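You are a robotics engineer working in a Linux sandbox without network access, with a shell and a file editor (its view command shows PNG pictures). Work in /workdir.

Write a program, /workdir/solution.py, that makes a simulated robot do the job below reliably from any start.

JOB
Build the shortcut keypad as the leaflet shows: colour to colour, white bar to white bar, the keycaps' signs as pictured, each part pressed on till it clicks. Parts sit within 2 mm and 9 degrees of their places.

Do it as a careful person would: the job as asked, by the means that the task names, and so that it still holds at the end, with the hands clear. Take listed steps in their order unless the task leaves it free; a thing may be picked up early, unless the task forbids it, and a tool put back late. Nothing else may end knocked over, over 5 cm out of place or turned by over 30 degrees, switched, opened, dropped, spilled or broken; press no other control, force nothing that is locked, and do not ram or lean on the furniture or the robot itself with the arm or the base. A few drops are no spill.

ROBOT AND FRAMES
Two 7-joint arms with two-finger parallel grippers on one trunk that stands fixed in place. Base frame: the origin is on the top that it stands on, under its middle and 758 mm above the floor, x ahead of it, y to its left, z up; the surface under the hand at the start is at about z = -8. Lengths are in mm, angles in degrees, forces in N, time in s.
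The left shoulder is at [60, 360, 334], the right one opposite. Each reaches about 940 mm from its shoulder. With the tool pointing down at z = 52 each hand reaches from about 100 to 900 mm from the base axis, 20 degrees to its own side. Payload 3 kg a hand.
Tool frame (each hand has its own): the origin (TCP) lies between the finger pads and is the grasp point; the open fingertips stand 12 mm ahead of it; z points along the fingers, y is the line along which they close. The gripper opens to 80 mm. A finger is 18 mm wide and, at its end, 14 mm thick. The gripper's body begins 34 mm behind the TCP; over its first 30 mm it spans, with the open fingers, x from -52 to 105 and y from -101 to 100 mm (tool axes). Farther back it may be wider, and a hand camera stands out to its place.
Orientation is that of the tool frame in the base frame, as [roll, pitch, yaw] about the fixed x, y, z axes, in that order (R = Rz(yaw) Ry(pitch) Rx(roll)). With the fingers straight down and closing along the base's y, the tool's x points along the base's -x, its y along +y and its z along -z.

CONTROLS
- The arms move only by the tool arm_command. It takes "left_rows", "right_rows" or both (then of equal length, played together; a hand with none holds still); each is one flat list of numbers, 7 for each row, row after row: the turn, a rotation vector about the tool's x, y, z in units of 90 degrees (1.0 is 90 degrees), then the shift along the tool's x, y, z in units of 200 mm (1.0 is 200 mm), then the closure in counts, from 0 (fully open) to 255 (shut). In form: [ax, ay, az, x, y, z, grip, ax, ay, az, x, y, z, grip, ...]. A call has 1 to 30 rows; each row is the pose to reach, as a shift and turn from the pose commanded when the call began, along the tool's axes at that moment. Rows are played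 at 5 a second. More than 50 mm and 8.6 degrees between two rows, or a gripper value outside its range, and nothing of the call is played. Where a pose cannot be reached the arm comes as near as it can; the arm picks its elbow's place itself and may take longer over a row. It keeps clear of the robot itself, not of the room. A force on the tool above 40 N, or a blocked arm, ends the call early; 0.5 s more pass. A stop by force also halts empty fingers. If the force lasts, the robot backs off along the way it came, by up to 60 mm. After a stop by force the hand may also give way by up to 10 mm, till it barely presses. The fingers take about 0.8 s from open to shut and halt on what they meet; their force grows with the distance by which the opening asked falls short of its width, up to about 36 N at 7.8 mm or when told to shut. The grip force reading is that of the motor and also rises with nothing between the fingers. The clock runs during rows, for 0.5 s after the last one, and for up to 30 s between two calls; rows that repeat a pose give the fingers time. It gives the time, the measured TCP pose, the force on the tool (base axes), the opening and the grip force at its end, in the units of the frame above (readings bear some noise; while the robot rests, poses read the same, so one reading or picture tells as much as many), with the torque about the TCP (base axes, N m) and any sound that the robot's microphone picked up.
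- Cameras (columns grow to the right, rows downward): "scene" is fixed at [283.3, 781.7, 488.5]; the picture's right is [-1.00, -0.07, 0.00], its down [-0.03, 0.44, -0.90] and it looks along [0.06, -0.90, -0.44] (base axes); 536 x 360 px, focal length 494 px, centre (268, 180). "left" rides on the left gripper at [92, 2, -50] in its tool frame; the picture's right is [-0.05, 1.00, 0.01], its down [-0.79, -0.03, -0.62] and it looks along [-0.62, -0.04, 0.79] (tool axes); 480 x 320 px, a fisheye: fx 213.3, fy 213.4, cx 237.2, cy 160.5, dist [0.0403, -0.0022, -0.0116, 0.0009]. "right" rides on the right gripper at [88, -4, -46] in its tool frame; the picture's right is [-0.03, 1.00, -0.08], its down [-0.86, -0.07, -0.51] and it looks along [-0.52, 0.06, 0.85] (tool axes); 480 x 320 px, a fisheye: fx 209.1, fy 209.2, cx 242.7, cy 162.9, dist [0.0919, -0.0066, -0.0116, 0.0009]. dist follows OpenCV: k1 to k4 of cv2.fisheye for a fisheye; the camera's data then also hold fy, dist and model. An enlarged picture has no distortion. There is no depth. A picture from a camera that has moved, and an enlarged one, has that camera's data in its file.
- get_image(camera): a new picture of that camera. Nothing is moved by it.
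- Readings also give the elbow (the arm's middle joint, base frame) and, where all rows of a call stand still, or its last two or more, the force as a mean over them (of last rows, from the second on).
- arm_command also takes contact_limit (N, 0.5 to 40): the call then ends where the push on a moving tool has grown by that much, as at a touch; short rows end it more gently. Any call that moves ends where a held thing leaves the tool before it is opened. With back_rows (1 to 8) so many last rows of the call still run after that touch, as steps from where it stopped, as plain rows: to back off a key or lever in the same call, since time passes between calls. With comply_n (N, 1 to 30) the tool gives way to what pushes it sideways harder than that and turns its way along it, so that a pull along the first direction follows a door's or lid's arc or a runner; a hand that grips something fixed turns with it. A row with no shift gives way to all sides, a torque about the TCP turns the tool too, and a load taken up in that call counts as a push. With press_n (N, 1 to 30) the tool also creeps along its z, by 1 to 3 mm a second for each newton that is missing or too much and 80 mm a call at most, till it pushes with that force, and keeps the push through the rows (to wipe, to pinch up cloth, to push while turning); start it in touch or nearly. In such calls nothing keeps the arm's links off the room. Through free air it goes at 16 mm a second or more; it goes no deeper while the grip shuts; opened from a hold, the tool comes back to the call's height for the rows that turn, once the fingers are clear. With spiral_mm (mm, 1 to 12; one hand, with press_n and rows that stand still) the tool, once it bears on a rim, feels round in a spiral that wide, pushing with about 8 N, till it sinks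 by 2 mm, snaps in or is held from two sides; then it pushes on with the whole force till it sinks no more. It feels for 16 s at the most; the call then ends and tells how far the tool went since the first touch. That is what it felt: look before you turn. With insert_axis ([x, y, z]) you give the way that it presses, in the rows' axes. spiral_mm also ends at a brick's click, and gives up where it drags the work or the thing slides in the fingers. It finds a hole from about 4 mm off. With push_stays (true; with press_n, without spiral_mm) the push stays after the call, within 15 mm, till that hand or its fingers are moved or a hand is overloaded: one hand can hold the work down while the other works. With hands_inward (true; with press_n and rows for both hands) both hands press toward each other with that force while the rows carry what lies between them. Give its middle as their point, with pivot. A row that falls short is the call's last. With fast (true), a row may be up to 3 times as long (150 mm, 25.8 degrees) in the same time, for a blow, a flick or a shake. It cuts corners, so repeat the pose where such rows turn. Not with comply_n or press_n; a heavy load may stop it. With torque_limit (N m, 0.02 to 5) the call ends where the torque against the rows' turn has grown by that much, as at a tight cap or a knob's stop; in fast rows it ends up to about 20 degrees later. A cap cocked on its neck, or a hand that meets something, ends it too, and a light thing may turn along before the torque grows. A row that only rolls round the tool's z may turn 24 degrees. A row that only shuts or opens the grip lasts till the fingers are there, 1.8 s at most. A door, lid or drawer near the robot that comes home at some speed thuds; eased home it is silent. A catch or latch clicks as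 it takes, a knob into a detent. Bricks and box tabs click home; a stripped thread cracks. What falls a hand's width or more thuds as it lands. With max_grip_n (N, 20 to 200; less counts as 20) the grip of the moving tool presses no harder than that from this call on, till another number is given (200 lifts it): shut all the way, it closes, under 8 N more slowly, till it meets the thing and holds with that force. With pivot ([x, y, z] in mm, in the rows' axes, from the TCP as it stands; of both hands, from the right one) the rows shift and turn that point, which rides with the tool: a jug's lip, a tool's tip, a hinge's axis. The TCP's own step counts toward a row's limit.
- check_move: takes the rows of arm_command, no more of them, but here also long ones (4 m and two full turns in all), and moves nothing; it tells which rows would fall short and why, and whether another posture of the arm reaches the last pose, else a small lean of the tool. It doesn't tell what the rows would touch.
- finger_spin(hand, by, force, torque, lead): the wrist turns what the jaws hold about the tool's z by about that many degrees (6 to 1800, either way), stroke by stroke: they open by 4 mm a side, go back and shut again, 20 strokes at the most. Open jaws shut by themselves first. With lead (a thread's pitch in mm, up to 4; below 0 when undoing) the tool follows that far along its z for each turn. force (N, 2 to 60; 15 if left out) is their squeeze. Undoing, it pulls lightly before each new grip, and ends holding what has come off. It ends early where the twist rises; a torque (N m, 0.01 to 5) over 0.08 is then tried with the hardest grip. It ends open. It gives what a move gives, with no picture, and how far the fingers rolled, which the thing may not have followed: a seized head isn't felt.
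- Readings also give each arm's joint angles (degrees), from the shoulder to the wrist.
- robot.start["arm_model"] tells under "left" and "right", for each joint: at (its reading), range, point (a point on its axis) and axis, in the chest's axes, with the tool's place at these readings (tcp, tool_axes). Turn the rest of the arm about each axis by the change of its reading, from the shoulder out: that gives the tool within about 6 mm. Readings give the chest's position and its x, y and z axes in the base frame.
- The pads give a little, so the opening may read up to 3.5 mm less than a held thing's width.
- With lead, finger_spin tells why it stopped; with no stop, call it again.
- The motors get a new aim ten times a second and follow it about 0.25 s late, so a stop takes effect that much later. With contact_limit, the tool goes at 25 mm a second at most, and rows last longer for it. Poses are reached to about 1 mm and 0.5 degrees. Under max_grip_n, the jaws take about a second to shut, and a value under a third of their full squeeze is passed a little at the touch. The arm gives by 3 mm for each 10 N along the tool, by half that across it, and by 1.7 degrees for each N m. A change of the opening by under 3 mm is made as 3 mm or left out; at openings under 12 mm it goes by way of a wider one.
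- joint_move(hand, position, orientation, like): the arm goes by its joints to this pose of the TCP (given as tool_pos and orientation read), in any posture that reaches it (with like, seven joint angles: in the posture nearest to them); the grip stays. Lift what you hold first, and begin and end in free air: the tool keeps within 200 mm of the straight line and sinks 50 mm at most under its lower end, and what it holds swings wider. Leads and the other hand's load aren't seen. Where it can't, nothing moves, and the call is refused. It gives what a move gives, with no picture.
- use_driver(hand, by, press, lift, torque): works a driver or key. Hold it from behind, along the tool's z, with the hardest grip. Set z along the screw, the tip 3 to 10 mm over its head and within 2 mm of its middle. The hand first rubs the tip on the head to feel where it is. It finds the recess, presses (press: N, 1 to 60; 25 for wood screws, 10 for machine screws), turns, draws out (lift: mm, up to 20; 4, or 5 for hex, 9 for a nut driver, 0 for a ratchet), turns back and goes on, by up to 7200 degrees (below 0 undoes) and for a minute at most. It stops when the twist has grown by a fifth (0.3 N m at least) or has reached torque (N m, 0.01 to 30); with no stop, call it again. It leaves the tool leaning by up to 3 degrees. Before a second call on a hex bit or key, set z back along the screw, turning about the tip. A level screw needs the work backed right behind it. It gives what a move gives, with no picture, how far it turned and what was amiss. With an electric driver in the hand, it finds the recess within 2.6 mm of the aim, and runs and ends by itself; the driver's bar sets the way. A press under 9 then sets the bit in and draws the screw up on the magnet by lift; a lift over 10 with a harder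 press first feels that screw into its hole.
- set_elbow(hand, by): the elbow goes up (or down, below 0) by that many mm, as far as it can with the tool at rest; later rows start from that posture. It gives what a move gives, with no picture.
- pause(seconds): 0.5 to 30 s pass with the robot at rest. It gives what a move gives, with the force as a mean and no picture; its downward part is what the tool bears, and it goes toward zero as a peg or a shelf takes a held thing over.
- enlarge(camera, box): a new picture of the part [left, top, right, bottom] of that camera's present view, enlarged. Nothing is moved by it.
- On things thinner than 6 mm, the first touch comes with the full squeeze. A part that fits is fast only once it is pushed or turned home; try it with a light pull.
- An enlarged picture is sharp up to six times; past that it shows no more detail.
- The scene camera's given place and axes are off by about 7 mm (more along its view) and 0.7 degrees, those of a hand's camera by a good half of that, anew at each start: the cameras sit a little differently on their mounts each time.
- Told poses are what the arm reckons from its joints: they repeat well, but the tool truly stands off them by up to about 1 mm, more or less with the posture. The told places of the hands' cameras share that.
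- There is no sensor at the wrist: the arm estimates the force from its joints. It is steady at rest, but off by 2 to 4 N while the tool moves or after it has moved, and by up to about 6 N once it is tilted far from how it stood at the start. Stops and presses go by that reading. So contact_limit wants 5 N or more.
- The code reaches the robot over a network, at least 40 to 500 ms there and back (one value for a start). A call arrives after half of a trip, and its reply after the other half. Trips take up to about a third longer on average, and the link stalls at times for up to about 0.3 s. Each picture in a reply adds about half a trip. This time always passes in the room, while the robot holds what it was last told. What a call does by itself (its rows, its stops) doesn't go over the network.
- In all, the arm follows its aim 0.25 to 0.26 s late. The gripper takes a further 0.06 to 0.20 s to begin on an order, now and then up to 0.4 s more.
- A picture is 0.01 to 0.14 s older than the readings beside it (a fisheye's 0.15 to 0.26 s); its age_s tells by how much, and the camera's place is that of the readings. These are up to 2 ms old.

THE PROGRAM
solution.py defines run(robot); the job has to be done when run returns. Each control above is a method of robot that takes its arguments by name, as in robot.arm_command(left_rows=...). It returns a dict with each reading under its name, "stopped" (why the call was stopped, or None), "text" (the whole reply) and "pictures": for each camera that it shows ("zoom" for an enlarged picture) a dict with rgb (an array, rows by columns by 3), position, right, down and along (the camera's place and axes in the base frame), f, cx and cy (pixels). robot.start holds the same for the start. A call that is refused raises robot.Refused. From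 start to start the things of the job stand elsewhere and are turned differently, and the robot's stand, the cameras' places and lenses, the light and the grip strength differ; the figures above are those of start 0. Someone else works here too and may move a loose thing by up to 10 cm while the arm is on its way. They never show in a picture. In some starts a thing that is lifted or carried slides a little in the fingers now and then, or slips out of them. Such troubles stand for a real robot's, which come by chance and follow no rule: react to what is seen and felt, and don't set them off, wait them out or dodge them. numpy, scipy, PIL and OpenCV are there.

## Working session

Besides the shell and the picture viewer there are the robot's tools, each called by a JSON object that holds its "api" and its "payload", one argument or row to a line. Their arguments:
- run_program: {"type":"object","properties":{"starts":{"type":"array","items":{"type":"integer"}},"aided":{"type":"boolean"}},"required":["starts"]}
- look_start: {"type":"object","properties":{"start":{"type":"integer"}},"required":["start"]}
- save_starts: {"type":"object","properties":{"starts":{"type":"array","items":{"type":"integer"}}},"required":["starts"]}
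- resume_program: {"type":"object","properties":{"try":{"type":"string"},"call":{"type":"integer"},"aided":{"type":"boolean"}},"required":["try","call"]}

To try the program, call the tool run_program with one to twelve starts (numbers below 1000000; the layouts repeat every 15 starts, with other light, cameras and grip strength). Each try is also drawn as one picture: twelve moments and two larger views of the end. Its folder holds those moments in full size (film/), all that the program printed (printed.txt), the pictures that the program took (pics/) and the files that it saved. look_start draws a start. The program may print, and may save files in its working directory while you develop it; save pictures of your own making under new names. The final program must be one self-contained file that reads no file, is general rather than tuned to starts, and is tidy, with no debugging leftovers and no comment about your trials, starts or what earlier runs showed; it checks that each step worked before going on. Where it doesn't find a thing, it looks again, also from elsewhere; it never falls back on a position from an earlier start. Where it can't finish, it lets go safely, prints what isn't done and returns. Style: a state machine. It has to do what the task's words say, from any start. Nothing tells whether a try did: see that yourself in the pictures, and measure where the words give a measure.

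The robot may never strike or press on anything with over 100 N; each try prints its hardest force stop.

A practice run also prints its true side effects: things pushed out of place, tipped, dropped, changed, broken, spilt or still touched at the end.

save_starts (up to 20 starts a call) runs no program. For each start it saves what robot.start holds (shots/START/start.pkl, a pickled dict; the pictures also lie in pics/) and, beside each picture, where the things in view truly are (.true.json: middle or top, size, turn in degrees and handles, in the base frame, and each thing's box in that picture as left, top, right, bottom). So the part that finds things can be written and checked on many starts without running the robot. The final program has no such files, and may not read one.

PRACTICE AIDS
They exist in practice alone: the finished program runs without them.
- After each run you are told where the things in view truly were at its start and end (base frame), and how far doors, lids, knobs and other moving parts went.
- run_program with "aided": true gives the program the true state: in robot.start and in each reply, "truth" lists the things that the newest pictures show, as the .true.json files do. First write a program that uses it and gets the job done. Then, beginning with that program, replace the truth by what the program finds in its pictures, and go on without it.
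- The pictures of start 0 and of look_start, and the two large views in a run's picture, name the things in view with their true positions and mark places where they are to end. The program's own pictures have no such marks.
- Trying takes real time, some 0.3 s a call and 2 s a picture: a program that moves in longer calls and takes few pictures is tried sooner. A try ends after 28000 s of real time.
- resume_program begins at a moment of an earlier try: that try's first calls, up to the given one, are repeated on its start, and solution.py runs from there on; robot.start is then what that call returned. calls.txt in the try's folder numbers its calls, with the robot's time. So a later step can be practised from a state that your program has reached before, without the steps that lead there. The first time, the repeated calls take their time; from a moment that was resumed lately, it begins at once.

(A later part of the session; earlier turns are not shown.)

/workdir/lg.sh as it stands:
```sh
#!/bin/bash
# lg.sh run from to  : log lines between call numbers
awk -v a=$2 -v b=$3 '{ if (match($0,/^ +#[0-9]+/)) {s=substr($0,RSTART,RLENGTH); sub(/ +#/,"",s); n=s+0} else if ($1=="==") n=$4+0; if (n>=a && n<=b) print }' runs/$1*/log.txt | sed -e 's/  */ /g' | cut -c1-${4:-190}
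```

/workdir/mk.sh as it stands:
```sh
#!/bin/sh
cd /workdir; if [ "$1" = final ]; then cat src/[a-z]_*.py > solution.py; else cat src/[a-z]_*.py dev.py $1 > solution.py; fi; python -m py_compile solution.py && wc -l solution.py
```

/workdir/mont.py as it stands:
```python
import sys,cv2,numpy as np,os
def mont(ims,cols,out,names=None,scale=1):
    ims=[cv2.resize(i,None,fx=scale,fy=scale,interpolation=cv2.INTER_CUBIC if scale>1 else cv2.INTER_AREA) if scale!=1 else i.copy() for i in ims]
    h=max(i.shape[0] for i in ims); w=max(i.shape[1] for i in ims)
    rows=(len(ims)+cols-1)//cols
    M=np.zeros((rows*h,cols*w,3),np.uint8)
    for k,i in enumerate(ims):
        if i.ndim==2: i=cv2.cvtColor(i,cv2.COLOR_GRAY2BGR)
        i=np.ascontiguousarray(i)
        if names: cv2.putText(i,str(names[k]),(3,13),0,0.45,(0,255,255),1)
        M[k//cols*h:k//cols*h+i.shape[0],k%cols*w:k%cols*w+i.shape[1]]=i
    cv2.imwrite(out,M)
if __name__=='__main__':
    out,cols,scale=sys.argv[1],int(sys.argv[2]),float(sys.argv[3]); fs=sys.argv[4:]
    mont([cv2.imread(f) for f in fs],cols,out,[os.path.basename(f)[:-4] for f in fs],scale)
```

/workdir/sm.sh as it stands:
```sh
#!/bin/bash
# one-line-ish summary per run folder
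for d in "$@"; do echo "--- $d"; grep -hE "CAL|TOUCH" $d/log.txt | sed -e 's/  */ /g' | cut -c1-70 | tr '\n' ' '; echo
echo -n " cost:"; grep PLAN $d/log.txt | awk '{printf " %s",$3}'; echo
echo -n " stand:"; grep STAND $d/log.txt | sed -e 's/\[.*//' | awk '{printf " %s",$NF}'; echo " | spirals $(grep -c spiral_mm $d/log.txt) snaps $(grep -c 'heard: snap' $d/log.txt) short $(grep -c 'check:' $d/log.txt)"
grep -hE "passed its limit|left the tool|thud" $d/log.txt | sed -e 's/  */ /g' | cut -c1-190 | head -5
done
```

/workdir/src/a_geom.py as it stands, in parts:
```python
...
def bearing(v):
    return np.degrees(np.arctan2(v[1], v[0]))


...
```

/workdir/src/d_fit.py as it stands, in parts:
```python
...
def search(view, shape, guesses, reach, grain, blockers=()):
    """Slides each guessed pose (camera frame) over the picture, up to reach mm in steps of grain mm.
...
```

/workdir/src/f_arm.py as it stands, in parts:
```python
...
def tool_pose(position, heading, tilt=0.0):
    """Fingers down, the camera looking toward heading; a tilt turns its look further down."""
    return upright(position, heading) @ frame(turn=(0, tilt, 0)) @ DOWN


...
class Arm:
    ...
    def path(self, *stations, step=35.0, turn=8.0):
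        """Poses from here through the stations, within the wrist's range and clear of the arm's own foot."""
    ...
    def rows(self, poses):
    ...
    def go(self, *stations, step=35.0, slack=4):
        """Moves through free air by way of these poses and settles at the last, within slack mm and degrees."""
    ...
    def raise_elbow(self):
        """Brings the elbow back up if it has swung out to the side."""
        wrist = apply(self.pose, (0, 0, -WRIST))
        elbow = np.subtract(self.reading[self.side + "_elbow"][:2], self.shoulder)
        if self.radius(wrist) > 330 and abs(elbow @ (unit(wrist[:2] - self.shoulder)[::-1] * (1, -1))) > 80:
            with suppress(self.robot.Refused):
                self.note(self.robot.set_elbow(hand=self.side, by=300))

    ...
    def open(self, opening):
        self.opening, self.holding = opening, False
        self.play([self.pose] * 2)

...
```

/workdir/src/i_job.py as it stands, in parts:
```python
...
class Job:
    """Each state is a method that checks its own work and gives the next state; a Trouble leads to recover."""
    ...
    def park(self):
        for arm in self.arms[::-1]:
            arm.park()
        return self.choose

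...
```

{"api": "run_program", "payload": {
  "starts": [31,33,35,37,39,42]
}}

```text
start 31: the program ran to its end; ended at 332 s after 288 calls; force stops 1, the hardest at 42 N; side effects: none; picture: runs/029_start31/film.png
truly, at the start (base frame, mm): keypad case middle [321.0, -156.0, 6.0], turned 20.0 degrees; red key switch middle [341.0, -360.0, 21.0], turned 16.0 degrees; red keycap middle [395.0, -362.0, 19.0], turned -97.0 degrees; green key switch middle [354.0, -411.0, 21.0], turned -8.0 degrees; green keycap middle [343.0, -321.0, 19.0], turned 154.0 degrees; yellow key switch middle [385.0, -315.0, 21.0], turned 143.0 degrees; yellow keycap middle [332.0, -452.0, 19.0], turned 9.0 degrees; blue key switch middle [415.0, -388.0, 21.0], turned 40.0 degrees; blue keycap middle [432.0, -417.0, 19.0], turned 1.0 degrees; orange key switch middle [382.0, -431.0, 21.0], turned 39.0 degrees; orange keycap middle [289.0, -376.0, 19.0], turned -13.0 degrees; purple key switch middle [285.0, -345.0, 21.0], turned 8.0 degrees; purple keycap middle [319.0, -399.0, 19.0], turned -16.0 degrees; volume knob middle [316.0, -510.0, 21.0], turned 77.0 degrees; volume knob middle [394.0, -488.0, 21.0], turned 37.0 degrees; display middle [432.0, -472.0, 21.0], turned 107.0 degrees
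truly, at the end (base frame, mm): keypad case middle [320.0, -156.0, 6.0], turned 21.0 degrees; red key switch middle [270.0, -171.0, 13.0], turned 21.0 degrees; red keycap middle [395.0, -362.0, 19.0], turned -97.0 degrees; green key switch middle [299.0, -160.0, 13.0], turned 21.0 degrees; green keycap middle [343.0, -321.0, 19.0], turned 154.0 degrees; yellow key switch middle [328.0, -149.0, 13.0], turned 21.0 degrees; yellow keycap middle [332.0, -452.0, 19.0], turned 9.0 degrees; blue key switch middle [415.0, -388.0, 21.0], turned 40.0 degrees; blue keycap middle [432.0, -417.0, 19.0], turned 1.0 degrees; orange key switch middle [382.0, -431.0, 21.0], turned 39.0 degrees; orange keycap middle [289.0, -376.0, 19.0], turned -13.0 degrees; purple key switch middle [285.0, -345.0, 21.0], turned 8.0 degrees; purple keycap middle [319.0, -399.0, 19.0], turned -16.0 degrees; volume knob middle [316.0, -510.0, 21.0], turned 77.0 degrees; volume knob middle [394.0, -488.0, 21.0], turned 37.0 degrees; display middle [285.0, -124.0, 11.0], turned 21.0 degrees
[241] Setback in change_arm: the arm fell short of its pose
[247] Setback in change_arm: the arm fell short of its pose
[253] Setback in change_arm: the arm fell short of its pose
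[259] Setback in change_arm: the arm fell short of its pose
[265] Setback in change_arm: the arm fell short of its pose
[271] Setback in change_arm: the arm fell short of its pose
[288] Setback in finish: no way leads there
[288] Not fitted: purple switch, orange switch, blue switch, yellow keycap, green keycap, red keycap, purple keycap, orange keycap, blue keycap, knob, knob
['calibrate', 'survey'] pics 81 real 266

start 33: the program ran to its end; ended at 718 s after 614 calls; force stops 2, the hardest at 56 N; side effects: none; picture: runs/029_start33/film.png
truly, at the start (base frame, mm): keypad case middle [260.0, -185.0, 9.0], turned 100.0 degrees; red key switch middle [308.0, -315.0, 24.0], turned 5.0 degrees; red keycap middle [418.0, -397.0, 22.0], turned -143.0 degrees; green key switch middle [371.0, -310.0, 24.0], turned 130.0 degrees; green keycap middle [451.0, -413.0, 22.0], turned -77.0 degrees; yellow key switch middle [335.0, -412.0, 24.0], turned -157.0 degrees; yellow keycap middle [430.0, -291.0, 22.0], turned 135.0 degrees; blue key switch middle [325.0, -372.0, 24.0], turned -46.0 degrees; blue keycap middle [385.0, -433.0, 22.0], turned 132.0 degrees; orange key switch middle [332.0, -442.0, 24.0], turned 86.0 degrees; orange keycap middle [370.0, -344.0, 22.0], turned 88.0 degrees; purple key switch middle [434.0, -343.0, 24.0], turned -159.0 degrees; purple keycap middle [379.0, -376.0, 22.0], turned 100.0 degrees; volume knob middle [339.0, -476.0, 24.0], turned -39.0 degrees; volume knob middle [405.0, -480.0, 24.0], turned -166.0 degrees; display middle [447.0, -469.0, 23.0], turned 100.0 degrees
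truly, at the end (base frame, mm): keypad case middle [258.0, -187.0, 9.0], turned 99.0 degrees; red key switch middle [262.0, -240.0, 15.0], turned 99.0 degrees; red keycap middle [262.0, -240.0, 25.0], turned -83.0 degrees; green key switch middle [257.0, -209.0, 15.0], turned 99.0 degrees; green keycap middle [257.0, -209.0, 25.0], turned 99.0 degrees; yellow keycap middle [253.0, -178.0, 25.0], turned -81.0 degrees; blue key switch middle [302.0, -234.0, 15.0], turned 99.0 degrees; blue keycap middle [302.0, -234.0, 25.0], turned 98.0 degrees; orange keycap middle [298.0, -203.0, 25.0], turned 99.0 degrees; purple key switch middle [293.0, -172.0, 15.0], turned 99.0 degrees; purple keycap middle [293.0, -172.0, 25.0], turned -171.0 degrees; volume knob middle [221.0, -141.0, 23.0], turned 61.0 degrees; volume knob middle [277.0, -132.0, 23.0], turned -128.0 degrees; display middle [218.0, -215.0, 14.0], turned 99.0 degrees; keypad parts board middle [379.0, -392.0, 7.0], turned -80.0 degrees; keypad leaflet middle [581.0, -218.0, 133.0], turned -78.0 degrees
[428] Setback in approach: the purple keycap is not where it was
[614] The keypad is built.
['calibrate', 'survey', 'set_down:green keycap', 'survey', 'push:knob'] pics 157 real 604

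start 35: the program ran to its end; ended at 676 s after 629 calls; force stops 0; side effects: none; picture: runs/029_start35/film.png
truly, at the start (base frame, mm): keypad case middle [258.0, 177.0, 14.0], turned -107.0 degrees; red key switch middle [238.0, -47.0, 29.0], turned 45.0 degrees; red keycap middle [341.0, -20.0, 27.0], turned 15.0 degrees; green key switch middle [244.0, -79.0, 29.0], turned 34.0 degrees; green keycap middle [310.0, -42.0, 27.0], turned -118.0 degrees; yellow key switch middle [311.0, 5.0, 29.0], turned 115.0 degrees; yellow keycap middle [350.0, -102.0, 27.0], turned -172.0 degrees; blue key switch middle [271.0, 63.0, 29.0], turned 57.0 degrees; blue keycap middle [297.0, -94.0, 27.0], turned -96.0 degrees; orange key switch middle [321.0, 41.0, 29.0], turned -139.0 degrees; orange keycap middle [347.0, -69.0, 27.0], turned 94.0 degrees; purple key switch middle [247.0, 0.0, 29.0], turned 152.0 degrees; purple keycap middle [370.0, 26.0, 27.0], turned 126.0 degrees; volume knob middle [227.0, -144.0, 29.0], turned 171.0 degrees; volume knob middle [286.0, -136.0, 29.0], turned -16.0 degrees; display middle [318.0, -156.0, 29.0], turned 76.0 degrees
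truly, at the end (base frame, mm): keypad case middle [257.0, 174.0, 14.0], turned -106.0 degrees; red key switch middle [276.0, 224.0, 20.0], turned -106.0 degrees; red keycap middle [276.0, 224.0, 30.0], turned -16.0 degrees; green key switch middle [267.0, 194.0, 20.0], turned -106.0 degrees; green keycap middle [267.0, 194.0, 30.0], turned -106.0 degrees; yellow key switch middle [258.0, 164.0, 20.0], turned -106.0 degrees; yellow keycap middle [258.0, 164.0, 30.0], turned -106.0 degrees; blue key switch middle [236.0, 235.0, 20.0], turned -106.0 degrees; blue keycap middle [236.0, 235.0, 30.0], turned -106.0 degrees; orange key switch middle [227.0, 205.0, 20.0], turned -106.0 degrees; orange keycap middle [227.0, 205.0, 30.0], turned 164.0 degrees; purple key switch middle [219.0, 175.0, 20.0], turned -106.0 degrees; purple keycap middle [219.0, 175.0, 30.0], turned -106.0 degrees; volume knob middle [216.0, 132.0, 28.0], turned -86.0 degrees; volume knob middle [271.0, 116.0, 28.0], turned 118.0 degrees; display middle [306.0, 183.0, 19.0], turned -106.0 degrees
[629] The keypad is built.
['calibrate', 'survey', 'push:red switch', 'push:knob', 'push:knob'] pics 153 real 613

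start 37: the program ran to its end; ended at 624 s after 563 calls; force stops 0; side effects: the hand isn't clear of kp knob1; picture: runs/029_start37/film.png
truly, at the start (base frame, mm): keypad case middle [237.0, 97.0, 14.0], turned -164.0 degrees; red key switch middle [325.0, -141.0, 29.0], turned 19.0 degrees; red keycap middle [306.0, -51.0, 27.0], turned -160.0 degrees; green key switch middle [187.0, -86.0, 29.0], turned 179.0 degrees; green keycap middle [267.0, -27.0, 27.0], turned 56.0 degrees; yellow key switch middle [271.0, -149.0, 29.0], turned 28.0 degrees; yellow keycap middle [238.0, -58.0, 27.0], turned 161.0 degrees; blue key switch middle [219.0, -169.0, 29.0], turned 103.0 degrees; blue keycap middle [198.0, -127.0, 27.0], turned 10.0 degrees; orange key switch middle [295.0, -106.0, 29.0], turned 35.0 degrees; orange keycap middle [175.0, -25.0, 27.0], turned 11.0 degrees; purple key switch middle [230.0, -23.0, 29.0], turned 45.0 degrees; purple keycap middle [255.0, -118.0, 27.0], turned -92.0 degrees; volume knob middle [215.0, -208.0, 29.0], turned -33.0 degrees; volume knob middle [262.0, -191.0, 29.0], turned -165.0 degrees; display middle [307.0, -188.0, 28.0], turned 104.0 degrees
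truly, at the end (base frame, mm): keypad case middle [239.0, 98.0, 14.0], turned -163.0 degrees; red key switch middle [289.0, 110.0, 20.0], turned -163.0 degrees; red keycap middle [289.0, 110.0, 30.0], turned -73.0 degrees; yellow key switch middle [231.0, 92.0, 20.0], turned -162.0 degrees; yellow keycap middle [231.0, 92.0, 30.0], turned -163.0 degrees; orange key switch middle [248.0, 139.0, 20.0], turned -163.0 degrees; volume knob middle [199.0, 56.0, 28.0], turned -45.0 degrees; volume knob middle [183.0, 109.0, 28.0], turned -117.0 degrees; display middle [272.0, 63.0, 19.0], turned -163.0 degrees; keypad parts board middle [249.0, -113.0, 13.0], turned -78.0 degrees; keypad leaflet middle [515.0, 50.0, 137.0], turned -83.0 degrees; laptop lid middle [254.0, 438.0, 14.0], turned to -0.0 degrees (shut 0.0, open 110.0); laptop middle [254.0, 438.0, 4.0], turned -80.0 degrees; eraser middle [506.0, 391.0, 4.0], turned -60.0 degrees
truly, parts that move: laptop lid turns from 0 (shut) to 110 (open) degrees: -0 at the start, -0 to -0 on the way, -0 at the end
[563] Setback in finish: no way leads there
[563] The keypad is built.
['calibrate', 'survey', 'push:red switch', 'push:knob'] pics 149 real 553

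start 39: the program ran to its end; ended at 425 s after 327 calls; force stops 0; side effects: none; picture: runs/029_start39/film.png
truly, at the start (base frame, mm): keypad case middle [212.0, 258.0, 7.0], turned -162.0 degrees; red key switch middle [296.0, 113.0, 22.0], turned -158.0 degrees; red keycap middle [292.0, -15.0, 20.0], turned 76.0 degrees; green key switch middle [247.0, 81.0, 22.0], turned -86.0 degrees; green keycap middle [238.0, 111.0, 20.0], turned -167.0 degrees; yellow key switch middle [235.0, -31.0, 22.0], turned -134.0 degrees; yellow keycap middle [304.0, 27.0, 20.0], turned 106.0 degrees; blue key switch middle [174.0, 13.0, 22.0], turned -176.0 degrees; blue keycap middle [249.0, -72.0, 20.0], turned 11.0 degrees; orange key switch middle [247.0, 30.0, 22.0], turned 43.0 degrees; orange keycap middle [196.0, 115.0, 20.0], turned 155.0 degrees; purple key switch middle [301.0, 63.0, 22.0], turned 82.0 degrees; purple keycap middle [181.0, -19.0, 20.0], turned 23.0 degrees; volume knob middle [190.0, -49.0, 22.0], turned -128.0 degrees; volume knob middle [186.0, 79.0, 22.0], turned -169.0 degrees; display middle [293.0, -63.0, 22.0], turned 92.0 degrees
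truly, at the end (base frame, mm): keypad case middle [211.0, 257.0, 7.0], turned -162.0 degrees; red key switch middle [263.0, 270.0, 13.0], turned -162.0 degrees; red keycap middle [292.0, -15.0, 20.0], turned 76.0 degrees; green key switch middle [233.0, 260.0, 13.0], turned -162.0 degrees; green keycap middle [238.0, 111.0, 20.0], turned -167.0 degrees; yellow key switch middle [203.0, 251.0, 13.0], turned -162.0 degrees; yellow keycap middle [304.0, 27.0, 20.0], turned 106.0 degrees; blue key switch middle [174.0, 13.0, 22.0], turned -176.0 degrees; blue keycap middle [249.0, -72.0, 20.0], turned 11.0 degrees; orange key switch middle [247.0, 30.0, 22.0], turned 43.0 degrees; orange keycap middle [196.0, 115.0, 20.0], turned 155.0 degrees; purple key switch middle [301.0, 63.0, 22.0], turned 82.0 degrees; purple keycap middle [181.0, -19.0, 20.0], turned 23.0 degrees; volume knob middle [190.0, -49.0, 22.0], turned -128.0 degrees; volume knob middle [186.0, 79.0, 22.0], turned -169.0 degrees; display middle [246.0, 222.0, 12.0], turned -162.0 degrees
[260] Setback in choose: there is no safe way to take the purple switch
[268] Setback in choose: there is no safe way to take the purple switch
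[276] Setback in choose: there is no safe way to take the purple switch
[283] Setback in choose: there is no safe way to take the purple switch
[307] Setback in choose: there is no safe way to take the purple switch
[327] Not fitted: purple switch, orange switch, blue switch, yellow keycap, green keycap, red keycap, purple keycap, orange keycap, blue keycap, knob, knob
['calibrate', 'survey', 'push:green switch', 'push:red switch', 'survey', 'survey', 'survey', 'survey'] pics 90 real 376

start 42: the program ran to its end; ended at 721 s after 641 calls; force stops 0; side effects: none; picture: runs/029_start42/film.png
truly, at the start (base frame, mm): keypad case middle [259.0, 300.0, 15.0], turned 136.0 degrees; red key switch middle [187.0, 59.0, 29.0], turned 83.0 degrees; red keycap middle [197.0, -61.0, 27.0], turned -114.0 degrees; green key switch middle [290.0, 138.0, 29.0], turned -69.0 degrees; green keycap middle [267.0, 15.0, 27.0], turned 8.0 degrees; yellow key switch middle [194.0, 122.0, 29.0], turned -11.0 degrees; yellow keycap middle [309.0, 33.0, 27.0], turned 46.0 degrees; blue key switch middle [294.0, 100.0, 29.0], turned 0.0 degrees; blue keycap middle [302.0, 69.0, 27.0], turned 99.0 degrees; orange key switch middle [245.0, 101.0, 29.0], turned 115.0 degrees; orange keycap middle [248.0, 60.0, 27.0], turned 162.0 degrees; purple key switch middle [204.0, -2.0, 29.0], turned -126.0 degrees; purple keycap middle [238.0, 134.0, 27.0], turned 139.0 degrees; volume knob middle [186.0, 92.0, 30.0], turned -166.0 degrees; volume knob middle [267.0, -42.0, 30.0], turned 1.0 degrees; display middle [321.0, -32.0, 29.0], turned 78.0 degrees
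truly, at the end (base frame, mm): keypad case middle [256.0, 297.0, 15.0], turned 135.0 degrees; red key switch middle [291.0, 257.0, 21.0], turned 135.0 degrees; red keycap middle [197.0, -61.0, 27.0], turned -114.0 degrees; green key switch middle [269.0, 279.0, 21.0], turned 135.0 degrees; green keycap middle [269.0, 279.0, 30.0], turned 135.0 degrees; yellow key switch middle [247.0, 301.0, 21.0], turned 135.0 degrees; yellow keycap middle [247.0, 301.0, 30.0], turned 135.0 degrees; blue key switch middle [320.0, 285.0, 21.0], turned 135.0 degrees; blue keycap middle [302.0, 69.0, 27.0], turned 99.0 degrees; orange key switch middle [298.0, 307.0, 21.0], turned 135.0 degrees; orange keycap middle [248.0, 60.0, 27.0], turned 162.0 degrees; purple key switch middle [276.0, 329.0, 21.0], turned 135.0 degrees; purple keycap middle [238.0, 134.0, 27.0], turned 139.0 degrees; volume knob middle [186.0, 92.0, 30.0], turned -166.0 degrees; volume knob middle [267.0, -42.0, 30.0], turned 1.0 degrees; display middle [241.0, 251.0, 20.0], turned 135.0 degrees
[266] Setback in approach: the purple switch is not where it was
[586] Setback in approach: the red keycap is not where it was
[607] Setback in choose: there is no safe way to take the red keycap
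[637] Setback in choose: there is no safe way to take the red keycap
[641] Not fitted: red keycap, purple keycap, orange keycap, blue keycap, knob, knob
['calibrate', 'survey', 'set_down:yellow switch', 'survey', 'push:blue switch', 'survey', 'survey', 'survey', 'survey', 'survey', 'survey', 'survey'] pics 210 real 622
```

```bash
cd /workdir && ./sm.sh runs/029_* | cut -c1-210; ./lg.sh 029_start31 225 247 200 | grep -v "settle\|find v"
```

```text
--- runs/029_start31
 CAL 6 [-6.21 -4.34 3.3 ][-0.1 -0. 0.2] 0.9944207677550234 10.03709821 
 cost: 0.0 0.0 0.4 0.7 0.0 0.3 6.3 6.4 6.9 6.9 7.0 7.6 7.6 7.6 7.6 7.6 7.6
 stand: -0.15 -0.0 -0.06 -0.05 | spirals 0 snaps 4 short 22
 #53 10r [306.3, -176.8, 22.5] F [-0.6, 0.1, 1.8] gap 0.0 ['stopped in row 10 (right hand): the force on the tool passed its limit at 42 N (the readings are from after th']
--- runs/029_start33
 CAL 5 [ 2.17 -0.47 2.99][ 0. 0.2 -0.2] 1.0078132835498808 13.65750624 
 cost: 3.6 0.1 0.1 0.8 0.6 1.9 1.5 0.1 0.0 0.3 0.0 3.9 0.3 2.0 0.0 0.6 0.0 0.0 0.0 0.0 0.0 0.0 0.0 0.0 0.0 0.1 0.2 0.4 0.6 0.0
 stand: -0.14 0.1 0.1 0.06 -0.03 -0.04 -0.01 0.22 0.3 0.32 0.36 0.22 0.11 0.3 1.38 0.27 | spirals 0 snaps 15 short 29
 #58 10r [276.2, -202.6, 24.1] F [0.1, -3.2, -1.7] gap 0.0 ['stopped in row 10 (right hand): the force on the tool passed its limit at 48 N (the readings are from after th']
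 #101 4r [221.5, -212.9, 27.8] F [-0.6, -1.2, -1.7] gap 39.8 ['heard: snap', 'stopped in row 4 (right hand): the force on the tool passed its limit at 56 N (the readings are from after the']
--- runs/029_start35
 CAL 6 [ 5.77 -0.93 -0.12][-0.1 -0.4 0. ] 1.0129594165749503 18.135489  TOUCH -0.14 18.0 
 cost: 0.2 0.1 3.0 0.1 0.0 0.0 0.4 0.0 0.0 0.0 0.0 0.0 0.0 0.0 0.0
 stand: 0.35 -0.06 -0.02 0.85 -0.19 -0.2 -0.04 -0.23 0.71 0.16 0.33 0.42 0.29 0.36 1.79 0.14 1.36 0.13 | spirals 0 snaps 15 short 0
--- runs/029_start37
 CAL 6 [-2.02 0.53 1.58][0.1 0. 0.2] 0.9884787823764136 18.01949994723  TOUCH -0.22 17.8 
 cost: 0.0 0.2 0.0 0.6 0.2 0.1 0.0 0.0 0.0 0.0 0.0 0.0 0.0 0.0 0.0
 stand: 0.03 -0.16 0.0 1.44 0.01 -0.14 -0.09 -0.25 0.22 -0.05 0.11 0.32 0.29 0.19 1.0 0.02 0.09 | spirals 0 snaps 15 short 17
--- runs/029_start39
 CAL 5 [ 2.62 -2.31 -1.23][0.2 0.2 0.1] 1.021930618269005 10.205731917  TOUCH 0.89 11.1 
 cost: 1.2 1.7 2.1 0.7
 stand: 0.12 -0.1 1.08 -0.07 0.93 0.02 | spirals 0 snaps 4 short 0
--- runs/029_start42
 CAL 6 [1.12 2.52 0.86][0.2 0. 0.2] 1.0030957464702035 16.270649563087  TOUCH 2.33 18.6 
 cost: 0.0 3.0 0.0 1.1 0.3 0.3 0.3 0.0 2.6 0.0 0.0 0.1 0.2 5.6
 stand: 0.09 -0.19 -0.16 0.08 0.15 0.01 1.15 0.05 0.12 0.13 | spirals 0 snaps 9 short 0
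 #225 4r [271.8, -171.8, 24.0] F [1.3, -1.5, 10.0] gap 13.9 
 #226 4r [271.2, -172.0, 22.9] F [0.7, -2.7, 13.4] gap 14.1 ['heard: snap']
 #227 5r [271.6, -171.8, 23.5] F [0.4, -3.2, -2.3] gap 14.1 
 #228 2r [271.6, -171.9, 23.4] F [0.4, -2.6, -0.5] gap 24.1 
 #229 4r [271.6, -172.4, 55.0] F [1.5, -3.0, 0.6] gap 24.1 
== check call 229 t=251 real=216 right red switch
 STAND red switch -0.05 [-0.16 -0.03 0.11][-0. -0. -0.1]
== prepare call 231 t=251 real=217 right purple switch
 PLAN cost 6.3 right yaw 0 rest None grasp 0/0 twist 49 radius 225 hand 38 fingers [24.11 14.25]
 check: right hand would fall short: row 8, 9, 10 (row 8: joint 4 at its end (1 is at the shoulder); short by 6.0 mm and 2.0 degrees; another posture of the arm reaches the last pose)
== prepare call 232 t=251 real=217 right purple switch
 PLAN cost 6.4 right yaw 0 rest None grasp -0/12 twist -131 radius 225 hand 38 fingers [24.11 17.51]
 check: right hand would fall short: row 12, 13 (row 12: joint 4 at its end (1 is at the shoulder); short by 7.0 mm and 4.0 degrees; another posture of the arm reaches the last pose)
== prepare call 233 t=251 real=217 right purple switch
 PLAN cost 6.9 right yaw 0 rest None grasp 0/-12 twist 49 radius 225 hand 38 fingers [24.11 17.51]
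 check: right hand would fall short: row 9, 10 (row 9: joint 4 at its end (1 is at the shoulder); short by 8.0 mm and 3.0 degrees; another posture of the arm reaches the last pose)
== prepare call 234 t=251 real=220 right purple switch
 PLAN cost 6.9 right yaw 0 rest None grasp -0/0 twist -131 radius 225 hand 38 fingers [24.11 14.25]
 check: right hand would fall short: row 11, 12, 13 (row 11: joint 4 at its end (1 is at the shoulder); short by 14.0 mm and 8.0 degrees; another posture of the arm reaches the last pose)
== prepare call 235 t=251 real=222 right purple switch
 PLAN cost 7.0 right yaw 0 rest None grasp 0/12 twist 50 radius 225 hand 38 fingers [24.11 11.13]
 check: right hand would fall short: row 9, 10 (row 9: joint 4 at its end (1 is at the shoulder); short by 6.0 mm and 2.0 degrees; another posture of the arm reaches the last pose)
== prepare call 236 t=251 real=223 right purple switch
 PLAN cost 7.6 left yaw 0 rest None grasp 0/12 twist -145 radius 742 hand 38 fingers [24.11 11.13]
== change_arm call 236 t=251 real=223 right purple switch
 #239 12r [348.0, -304.1, 311.0] F [-1.0, -3.8, 1.9] gap 79.5 
 #240 elbow [-10.0, -282.0, 643.2] 
 #241 17r [228.8, -354.1, 681.7] F [1.5, -1.3, 1.3] gap 79.5 
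!! Setback in change_arm: the arm fell short of its pose
== recover call 241 t=267 real=229 right purple switch
 #242 2r [228.9, -354.0, 681.6] F [2.0, -0.7, 2.0] gap 79.5 
== prepare call 242 t=268 real=231 right purple switch
 PLAN cost 7.6 left yaw 0 rest None grasp 0/12 twist -145 radius 742 hand 38 fingers [24.11 11.13]
== change_arm call 242 t=268 real=231 right purple switch
 #245 14r [347.1, -304.3, 310.8] F [0.8, -3.0, 2.4] gap 79.5 
 #246 elbow [-9.0, -296.9, 646.9] 
 #247 17r [229.7, -352.9, 679.3] F [2.9, -1.3, 1.9] gap 79.5 
!! Setback in change_arm: the arm fell short of its pose
== recover call 247 t=279 real=236 right purple switch
```

```bash
cd /workdir && ./lg.sh 029_start31 49 54 150; ./lg.sh 029_start33 56 59 150; ./lg.sh 029_start33 96 103 130| grep "#"; for s in 35 37 39 42; do grep -B22 "== push" runs/029_start$s/log.txt | grep -E "== (insert|press|push)|#" | sed -e 's/  */ /g' | cut -c1-100 | head -24; done | head -70
```

```text
 #49 2r [338.0, -145.1, 143.7] F [0.6, -1.0, -0.1] gap 0.0 
 #52 7r [306.3, -176.8, 30.3] F [1.9, -3.2, 2.1] gap 0.0 
 #53 10r [306.3, -176.8, 22.5] F [-0.6, 0.1, 1.8] gap 0.0 ['stopped in row 10 (right hand): the force on the tool passed its limit at 42 N (the readin
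 #54 4r [306.1, -177.0, 54.4] F [1.9, -0.5, 2.2] gap 0.0 
== survey call 54 t=69 real=62 right 
 #57 11r [277.0, -202.7, 34.9] F [-0.1, -2.8, -0.7] gap 0.0 
 #58 10r [276.2, -202.6, 24.1] F [0.1, -3.2, -1.7] gap 0.0 ['stopped in row 10 (right hand): the force on the tool passed its limit at 48 N (the readi
 #59 4r [275.9, -202.3, 58.9] F [-0.8, -2.4, -1.5] gap 0.0 
== survey call 59 t=74 real=59 right 
 #98 6r [221.2, -212.7, 30.9] F [-1.7, -1.9, 0.0] gap 39.8 
 #99 4r [221.4, -212.3, 29.6] F [-3.5, -2.5, 6.1] gap 39.8 
 #100 4r [221.5, -212.3, 29.4] F [-5.9, -2.7, 14.7] gap 39.8 
 #101 4r [221.5, -212.9, 27.8] F [-0.6, -1.2, -1.7] gap 39.8 ['heard: snap', 'stopped in row 4 (right hand): the force on the tool
 #102 2r [221.5, -212.6, 27.7] F [0.2, -2.2, -1.3] gap 49.8 
 #103 4r [221.4, -212.7, 59.3] F [-0.5, -2.1, -2.4] gap 49.8 
== insert call 195 t=213 real=192 right red switch
 #196 7r [277.1, 226.7, 32.9] F [0.1, -1.1, 1.9] gap 14.3 ['head pan, tilt: [17.4, 65.1]']
== press call 196 t=215 real=193 right red switch
 #197 4r [277.1, 226.7, 32.8] F [-0.6, -3.1, 5.8] gap 14.3 ['head pan, tilt: [17.4, 65.1]']
 #198 4r [277.1, 226.7, 32.8] F [0.6, -3.9, 9.6] gap 14.3 ['head pan, tilt: [17.4, 65.1]']
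 #199 4r [277.1, 226.7, 32.7] F [-0.3, -6.0, 14.0] gap 14.3 ['head pan, tilt: [17.4, 65.1]']
 #200 4r [277.3, 226.7, 32.3] F [-1.3, -5.7, 17.4] gap 14.3 ['head pan, tilt: [17.4, 65.1]']
 #201 4r [277.3, 227.0, 31.2] F [-2.1, -7.3, 21.2] gap 14.3 ['head pan, tilt: [17.4, 65.1]']
 #202 4r [277.4, 227.4, 30.7] F [-2.8, -8.8, 23.6] gap 14.3 ['head pan, tilt: [17.4, 65.1]']
 #203 8r [277.3, 227.0, 30.8] F [-0.1, -1.0, 8.7] gap 14.3 ['head pan, tilt: [17.4, 65.1]']
 #204 4r [277.3, 227.0, 30.9] F [0.9, 1.1, 4.4] gap 14.3 ['head pan, tilt: [17.4, 65.1]']
 #205 2r [277.3, 226.9, 30.8] F [-0.1, -1.2, 1.1] gap 24.5 ['head pan, tilt: [17.4, 65.1]']
 #206 4r [276.4, 225.6, 61.4] F [-0.1, -0.5, -0.5] gap 24.5 ['head pan, tilt: [17.4, 65.1]']
== push call 208 t=229 real=208 right red switch
 #556 4r [270.6, 116.1, 40.7] F [0.4, -1.1, 9.7] gap 19.7 ['head pan, tilt: [17.4, 65.1]']
 #557 4r [270.7, 116.0, 40.4] F [0.9, -1.8, 11.9] gap 19.7 ['head pan, tilt: [17.4, 65.1]']
 #558 4r [271.0, 116.3, 38.6] F [0.2, -2.8, 12.5] gap 19.7 ['head pan, tilt: [17.4, 65.1]']
 #559 5r [270.8, 115.9, 38.7] F [1.1, -0.6, 4.5] gap 19.7 ['head pan, tilt: [17.4, 65.1]']
 #560 2r [270.8, 115.9, 38.8] F [0.1, -1.2, 0.4] gap 29.9 ['head pan, tilt: [17.4, 65.1]']
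 #561 4r [270.3, 115.1, 61.0] F [0.8, -1.2, -0.9] gap 29.9 ['head pan, tilt: [17.4, 65.1]']
== push call 563 t=597 real=547 right knob
 #606 4r [215.6, 132.1, 38.7] F [1.2, -0.5, 13.7] gap 19.7 ['head pan, tilt: [17.4, 65.1]']
 #607 4r [215.5, 132.1, 37.4] F [0.6, -1.8, 17.2] gap 19.4 ['head pan, tilt: [17.4, 65.1]']
 #608 6r [215.7, 131.9, 37.5] F [0.1, 0.2, 6.6] gap 19.4 ['head pan, tilt: [17.4, 65.1]']
== insert call 183 t=212 real=187 left red switch
 #184 7r [288.2, 108.7, 32.6] F [-0.8, 1.8, 2.2] gap 14.0 
== press call 184 t=214 real=188 left red switch
 #185 4r [288.3, 108.5, 32.5] F [-1.9, 2.8, 8.4] gap 14.0 
 #186 4r [288.3, 108.5, 32.4] F [-3.0, 4.3, 14.6] gap 14.0 
 #187 4r [288.2, 108.5, 31.8] F [-1.1, 5.3, 18.5] gap 14.0 
 #188 4r [288.4, 108.4, 30.8] F [-2.9, 2.6, 21.5] gap 14.0 
 #189 4r [288.5, 108.6, 29.6] F [-3.3, 2.8, 24.2] gap 14.0 
 #190 9r [287.9, 109.0, 29.9] F [-3.0, 2.3, 11.2] gap 14.0 
 #191 5r [287.6, 109.0, 31.4] F [-1.0, 0.3, 0.5] gap 14.0 
 #192 2r [287.6, 109.0, 31.4] F [-1.1, 0.2, 0.5] gap 24.1 
 #193 4r [287.3, 109.3, 63.4] F [0.2, -0.4, 1.1] gap 24.1 
== push call 195 t=229 real=203 left red switch
 #495 4r [196.2, 56.2, 39.9] F [0.8, 3.9, 12.9] gap 19.2 
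 #496 4r [196.0, 56.0, 38.5] F [1.5, 3.9, 13.2] gap 19.2 
 #497 4r [196.1, 56.2, 37.2] F [0.6, 2.2, 13.6] gap 19.2 
 #498 5r [196.0, 56.4, 37.5] F [2.2, 1.6, 2.6] gap 19.2 
 #499 2r [196.0, 56.4, 37.5] F [2.3, 1.5, 2.0] gap 29.0 
 #500 4r [196.2, 56.7, 62.2] F [-0.7, 0.0, 1.0] gap 29.0 
== push call 502 t=570 real=502 left knob
 #179 7r [232.1, 260.1, 27.0] F [1.8, 2.8, 1.0] gap 14.5 ['head pan, tilt: [17.8, 67.1]']
== press call 179 t=233 real=207 right green switch
 #180 4r [232.3, 260.5, 26.9] F [0.7, -0.1, 6.6] gap 14.5 ['head pan, tilt: [17.8, 67.1]']
 #181 4r [232.3, 260.5, 26.9] F [-0.4, -2.9, 11.4] gap 14.5 ['head pan, tilt: [17.8, 67.1]']
 #182 4r [232.3, 260.5, 26.9] F [0.6, -4.1, 15.2] gap 14.5 ['head pan, tilt: [17.8, 67.1]']
 #183 4r [232.4, 260.5, 26.5] F [-0.2, -6.0, 19.2] gap 14.5 ['head pan, tilt: [17.8, 67.1]']
 #184 4r [232.6, 260.5, 25.8] F [-0.9, -4.1, 20.8] gap 14.5 ['head pan, tilt: [17.8, 67.1]']
 #185 4r [232.7, 260.6, 24.8] F [-1.9, -5.7, 24.4] gap 14.5 ['head pan, tilt: [17.8, 67.1]']
 #186 3r [232.8, 260.7, 24.4] F [-2.2, -7.3, 28.2] gap 14.5 ['head pan, tilt: [17.8, 67.1]']
 #187 10r [232.8, 260.6, 24.4] F [1.0, 3.2, 8.5] gap 14.5 ['head pan, tilt: [17.8, 67.1]']
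 #188 4r [232.6, 260.1, 24.6] F [1.8, 4.4, 4.3] gap 14.5 ['head pan, tilt: [17.8, 67.1]']
 #189 2r [232.7, 260.0, 24.7] F [1.7, 2.9, 0.2] gap 24.4 ['head pan, tilt: [17.8, 67.1]']
 #190 4r [231.9, 259.3, 54.0] F [1.1, 1.5, -0.2] gap 24.4 ['head pan, tilt: [17.8, 67.1]']
== push call 192 t=252 real=226 right green switch
== insert call 233 t=305 real=269 right red switch
 #234 8r [264.0, 270.7, 25.6] F [-0.4, 2.7, 2.6] gap 14.5 ['head pan, tilt: [17.8, 67.1]']
== press call 234 t=308 real=271 right red switch
 #235 4r [264.0, 270.8, 25.5] F [-1.3, 0.1, 7.6] gap 14.5 ['head pan, tilt: [17.8, 67.1]']
 #236 4r [264.0, 270.9, 25.5] F [-2.2, -2.3, 12.1] gap 14.5 ['head pan, tilt: [17.8, 67.1]']
 #237 4r [264.0, 270.9, 25.3] F [-2.7, -4.5, 16.2] gap 14.5 ['head pan, tilt: [17.8, 67.1]']
 #238 4r [264.1, 270.8, 25.0] F [-1.8, -5.4, 19.3] gap 14.5 ['head pan, tilt: [17.8, 67.1]']
 #239 4r [264.2, 270.8, 24.6] F [-2.4, -4.2, 21.4] gap 14.5 ['head pan, tilt: [17.8, 67.1]']
 #240 4r [264.5, 270.8, 23.2] F [-2.6, -5.4, 23.8] gap 14.5 ['head pan, tilt: [17.8, 67.1]']
 #241 8r [264.5, 270.7, 23.3] F [0.0, 2.7, 8.5] gap 14.5 ['head pan, tilt: [17.8, 67.1]']
 #388 8r [320.9, 285.5, 36.0] F [0.3, -0.7, 4.0] gap 14.0 
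== press call 388 t=471 real=408 right blue switch
```

```bash
cd /workdir && grep -B3 "not where it was" runs/029_start42/log.txt runs/029_start33/log.txt | grep -v "#" | sed -e 's/  */ /g' | cut -c1-200; ./lg.sh 029_start42 586 607 | grep "find v\|red keycap True" | cut -c1-130 | head -20
```

```text
runs/029_start42/log.txt-== approach call 262 t=318 real=285 right purple switch
runs/029_start42/log.txt- find_standing v79 purple switch q=0.39 [204.37 -28.29 22.21][ -0. -0. -125.5] d [21.5 15.17 0.04][-0. 0. 0.1] hue 0.24
runs/029_start42/log.txt:!! Setback in approach: the purple switch is not where it was
--
runs/029_start42/log.txt- find_standing v191 red keycap q=0.53 [290.67 256.74 25.83][ 0. 0. 44.9] d [-0.71 -1.86 2.08][-0. -0. 0.7] hue 0.00
runs/029_start42/log.txt- find_standing v192 red keycap q=0.39 [289.38 260.49 16.36][ 0. 0. 44.9] d [ 1.74 3.57 -9.47][0. 0. 0.] hue 0.64
runs/029_start42/log.txt:!! Setback in approach: the red keycap is not where it was
--
runs/029_start33/log.txt- find_standing v111 purple keycap q=0.11 [ 371.17 -353.74 23.84][ 0. 0. -15.] d [-4.23 22.87 4.88][ 0. 0. -24.5] hue 0.34
runs/029_start33/log.txt:!! Setback in approach: the purple keycap is not where it was
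 find v194 red keycap q=0.33 [291.25 262.02 22.61][-0. 0. 44.9] d [-0.82 2.99 0.01][-0. 0. 44.9] hue 0.00
 find v195 red keycap q=0.47 [481.16 224.03 20.71][ 0. -0. 67.6] d [ 3.1 1. -1.89][ 0. -0. 67.6] hue 0.40
 find v194 red keycap q=0.42 [293.13 307.21 24.25][-0. 0. 45.] d [9.07 0.18 1.65][-0. 0. 45.] hue 0.43
 find v196 red keycap q=0.07 [238.8 134.95 22.62][-0. 0. -0.5] d [ -5.27 -10.08 0.02][-0. 0. -0.5] hue 0.14
 find v198 red keycap q=0.55 [294.83 257.8 23.47][-0. -0. 45.1] d [ 0.68 -0.56 0.87][-0. -0. 45.1] hue 0.00
 find v198 red keycap q=0.64 [294.21 307.92 23.03][-0. 0. 44.9] d [ 8.06 -0.44 0.43][-0. 0. 44.9] hue 0.42
 find v199 red keycap q=0.18 [237.93 162.38 22.47][-0. 0. 4.9] d [-2.22 14.02 -0.13][-0. 0. 4.9] hue 0.20
 find v200 red keycap q=0.31 [454.76 214.24 21.32][-0. -0. -2.] d [ 0.61 -0.12 -1.28][-0. -0. -2.] hue 0.37
 PART red keycap True [294.83 257.8 23.47][-0. -0. 45.1]
```

```bash
cd /workdir && grep "PART" runs/029_start42/log.txt | head -15 | cut -c1-70 | grep -E "purple|red"; grep -E "purple switch q|red keycap q" runs/029_start42/log.txt | head -24 | sed -e 's/  */ /g' -e 's/ d \[.*\]//'; grep "purple keycap" runs/029_start33/log.txt | grep -E "PART|find_" | sed -e 's/  */ /g' | cut -c1-100; python mont.py v/m.png 3 0.6 runs/029_start42/o079* runs/029_start33/o111* $(ls runs/029_start42/pics/*zoom.png | sort -V | sed -n '15p;80p;193p') $(ls runs/029_start33/pics/*zoom.png | sort -V | sed -n '112p')
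```

```text
   PART red switch True [187.3   59.29  22.05][ 0.   0.  82.9]
   PART purple switch True [204.52  -1.99  22.16][  -0.    -0.  -125.5
   PART red keycap False [299.46 134.02  15.  ][0. 0. 0.]
   PART purple keycap True [237.65 133.95  24.5 ][ 0.   0.  48.8]
 find v21 purple switch q=0.90 [204.52 -1.99 22.16][ -0. -0. -125.5] hue 0.01
 find v16 purple switch q=0.32 [237.23 134.72 18.7 ][ 0. 0. -41.1] hue 0.02
 find v19 purple switch q=0.30 [457.6 197.73 22.5 ][ 0. -0. -3.5] hue 0.10
 find v25 purple switch q=0.35 [461.51 63.2 22.83][ 0. -0. 3.7] hue 0.10
 find v18 red keycap q=0.34 [185.58 58.12 22.01][-0. 0. 91.8] hue 0.09
 find v22 red keycap q=0.26 [293.96 255.52 22.57][-0. 0. 46.5] hue 0.07
 find v21 red keycap q=0.18 [208.69 14.33 22.69][-0. 0. -2.7] hue 0.20
 find v16 red keycap q=0.23 [237.38 134.13 22.52][ 0. -0. 69.7] hue 0.48
 find v28 red keycap q=0.15 [186.12 58.74 22.27][0. 0. 2.8] hue 0.12
 find v29 red keycap q=0.37 [478.37 95.83 22.43][-0. -0. -0.7] hue 0.39
 find v30 red keycap q=0.42 [295.56 259.44 22. ][ 0. 0. 46.2] hue 0.00
 find v31 red keycap q=0.24 [203.7 5.52 22.72][-0. 0. 42.1] hue 0.19
 find v39 red keycap q=0.25 [184.51 58.69 22.65][-0. -0. -5.6] hue 0.15
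 find v40 red keycap q=0.29 [480.76 227.76 23.31][-0. 0. 78.] hue 0.39
 find v41 red keycap q=0.27 [478.59 94.38 22.24][ 0. 0. 13.3] hue 0.39
 find v42 red keycap q=0.31 [289.85 260.37 22.6 ][ 0. 0. 45.9] hue 0.00
 find_standing v79 purple switch q=0.39 [204.37 -28.29 22.21][ -0. -0. -125.5] hue 0.24
 find v81 purple switch q=0.34 [239.11 133.96 23.16][ -0. 0. 138.8] hue 0.01
 find v82 purple switch q=0.82 [202.45 -31.77 21.92][ 0. -0. -124.6] hue 0.01
 find v83 purple switch q=0.35 [458.46 198.88 21. ][ -0. 0. -16.2] hue 0.10
 find v84 purple switch q=0.37 [461.81 63.26 22. ][ -0. 0. -175.3] hue 0.10
 find v85 red keycap q=0.56 [291.52 261.42 22.33][ 0. 0. 45.1] hue 0.00
 find v83 red keycap q=0.18 [456.21 212.27 22.78][ 0. -0. -3.4] hue 0.39
 find v82 red keycap q=0.29 [200.22 -25.89 23.19][-0. 0. 60.4] hue 0.17
 PART purple keycap True [ 379.14 -375.59 18.96][-0. -0. 9.6]
 find_standing v111 purple keycap q=0.11 [ 371.17 -353.74 23.84][ 0. 0. -15.] d [-4.23 22.87 4.88][ 
 PART purple keycap True [ 427.43 -361.97 19.24][ 0. -0. 15.5]
 find_standing v116 purple keycap q=1.00 [ 428.39 -362.35 17.29][ 0. 0. 15.6] d [ 0.82 -0.62 -1.96][
 find_standing v117 purple keycap q=1.00 [ 428.89 -361.94 17.29][ 0. 0. 15.9] d [0.6 0.26 0. ][0. 0.
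 find_held v119 purple keycap q=0.95 [ 293.85 -171.63 38.4 ][-0.8 1.1 99.2] d [-1.84 0.13 -1.01][0.3
 find_held v121 purple keycap q=0.77 [ 293.75 -171.36 24.55][ 0.1 -0. 99.6] d [ 0.07 -0.02 -0.02][ 0
```

View /workdir/v/m.png

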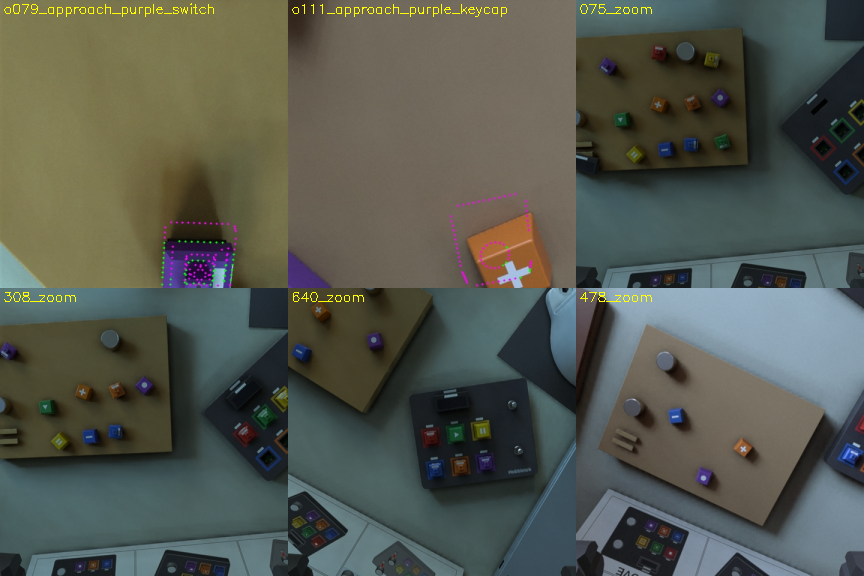

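```bash
cd /workdir && cat > x3.py <<'E'
import re
def run(robot):
    j=Job(robot); j.park(); a=j.arms[1]; out=[]
    a.go(tool_pose((350,-50,450),60)); a.raise_elbow(); a.go(tool_pose((330,150,200),100)); a.raise_elbow()
    def scan(c,dirs):
      for d in dirs:
        for z in (35,60):
            for tw in range(-150,151,20):
                u=np.array([np.cos(np.radians(d)),np.sin(np.radians(d))]); h=bearing(c+150*u-a.shoulder)+a.easy_heading+tw
                D=np.arange(230,60,-6.); P=[tool_pose((*(c+k*u),z),h) for k in D]
                t=robot.check_move(**a.rows([a.path(P[0])[len(a.path(P[0]))//2]]+P))['text']
                m=re.search(r'\(row (\d+): ([^;]*)',t)
                out.append((tuple(c),d,z,h,D[max(int(m[1])-2,0)] if m else 0,m[2] if m else ''))
    scan(np.array([60,360.]),(-15,-35,-60))
    a.go(tool_pose((300,0,200),100)); a.raise_elbow()
    scan(np.array([0,0.]),(-30,0,30))
    _pickle.dump(out,open('body.pkl','wb'))
E
./mk.sh x3.py
```

```text
1706 solution.py
```

{"api": "run_program", "payload": {
  "starts": [39],
  "aided": true
}}

```text
start 39: the program ran to its end; ended at 74 s after 197 calls; force stops 0; side effects: none; picture: runs/030_start39/film.png
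truly, at the start (base frame, mm): keypad case middle [212.0, 258.0, 7.0], turned -162.0 degrees; red key switch middle [296.0, 113.0, 22.0], turned -158.0 degrees; red keycap middle [292.0, -15.0, 20.0], turned 76.0 degrees; green key switch middle [247.0, 81.0, 22.0], turned -86.0 degrees; green keycap middle [238.0, 111.0, 20.0], turned -167.0 degrees; yellow key switch middle [235.0, -31.0, 22.0], turned -134.0 degrees; yellow keycap middle [304.0, 27.0, 20.0], turned 106.0 degrees; blue key switch middle [174.0, 13.0, 22.0], turned -176.0 degrees; blue keycap middle [249.0, -72.0, 20.0], turned 11.0 degrees; orange key switch middle [247.0, 30.0, 22.0], turned 43.0 degrees; orange keycap middle [196.0, 115.0, 20.0], turned 155.0 degrees; purple key switch middle [301.0, 63.0, 22.0], turned 82.0 degrees; purple keycap middle [181.0, -19.0, 20.0], turned 23.0 degrees; volume knob middle [190.0, -49.0, 22.0], turned -128.0 degrees; volume knob middle [186.0, 79.0, 22.0], turned -169.0 degrees; display middle [293.0, -63.0, 22.0], turned 92.0 degrees
truly, at the end (base frame, mm): keypad case middle [212.0, 258.0, 7.0], turned -162.0 degrees; red key switch middle [296.0, 113.0, 22.0], turned -158.0 degrees; red keycap middle [292.0, -15.0, 20.0], turned 76.0 degrees; green key switch middle [247.0, 81.0, 22.0], turned -86.0 degrees; green keycap middle [238.0, 111.0, 20.0], turned -167.0 degrees; yellow key switch middle [235.0, -31.0, 22.0], turned -134.0 degrees; yellow keycap middle [304.0, 27.0, 20.0], turned 106.0 degrees; blue key switch middle [174.0, 13.0, 22.0], turned -176.0 degrees; blue keycap middle [249.0, -72.0, 20.0], turned 11.0 degrees; orange key switch middle [247.0, 30.0, 22.0], turned 43.0 degrees; orange keycap middle [196.0, 115.0, 20.0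], turned 155.0 degrees; purple key switch middle [301.0, 63.0, 22.0], turned 82.0 degrees; purple keycap middle [181.0, -19.0, 20.0], turned 23.0 degrees; volume knob middle [190.0, -49.0, 22.0], turned -128.0 degrees; volume knob middle [186.0, 79.0, 22.0], turned -169.0 degrees; display middle [293.0, -63.0, 22.0], turned 92.0 degrees
```

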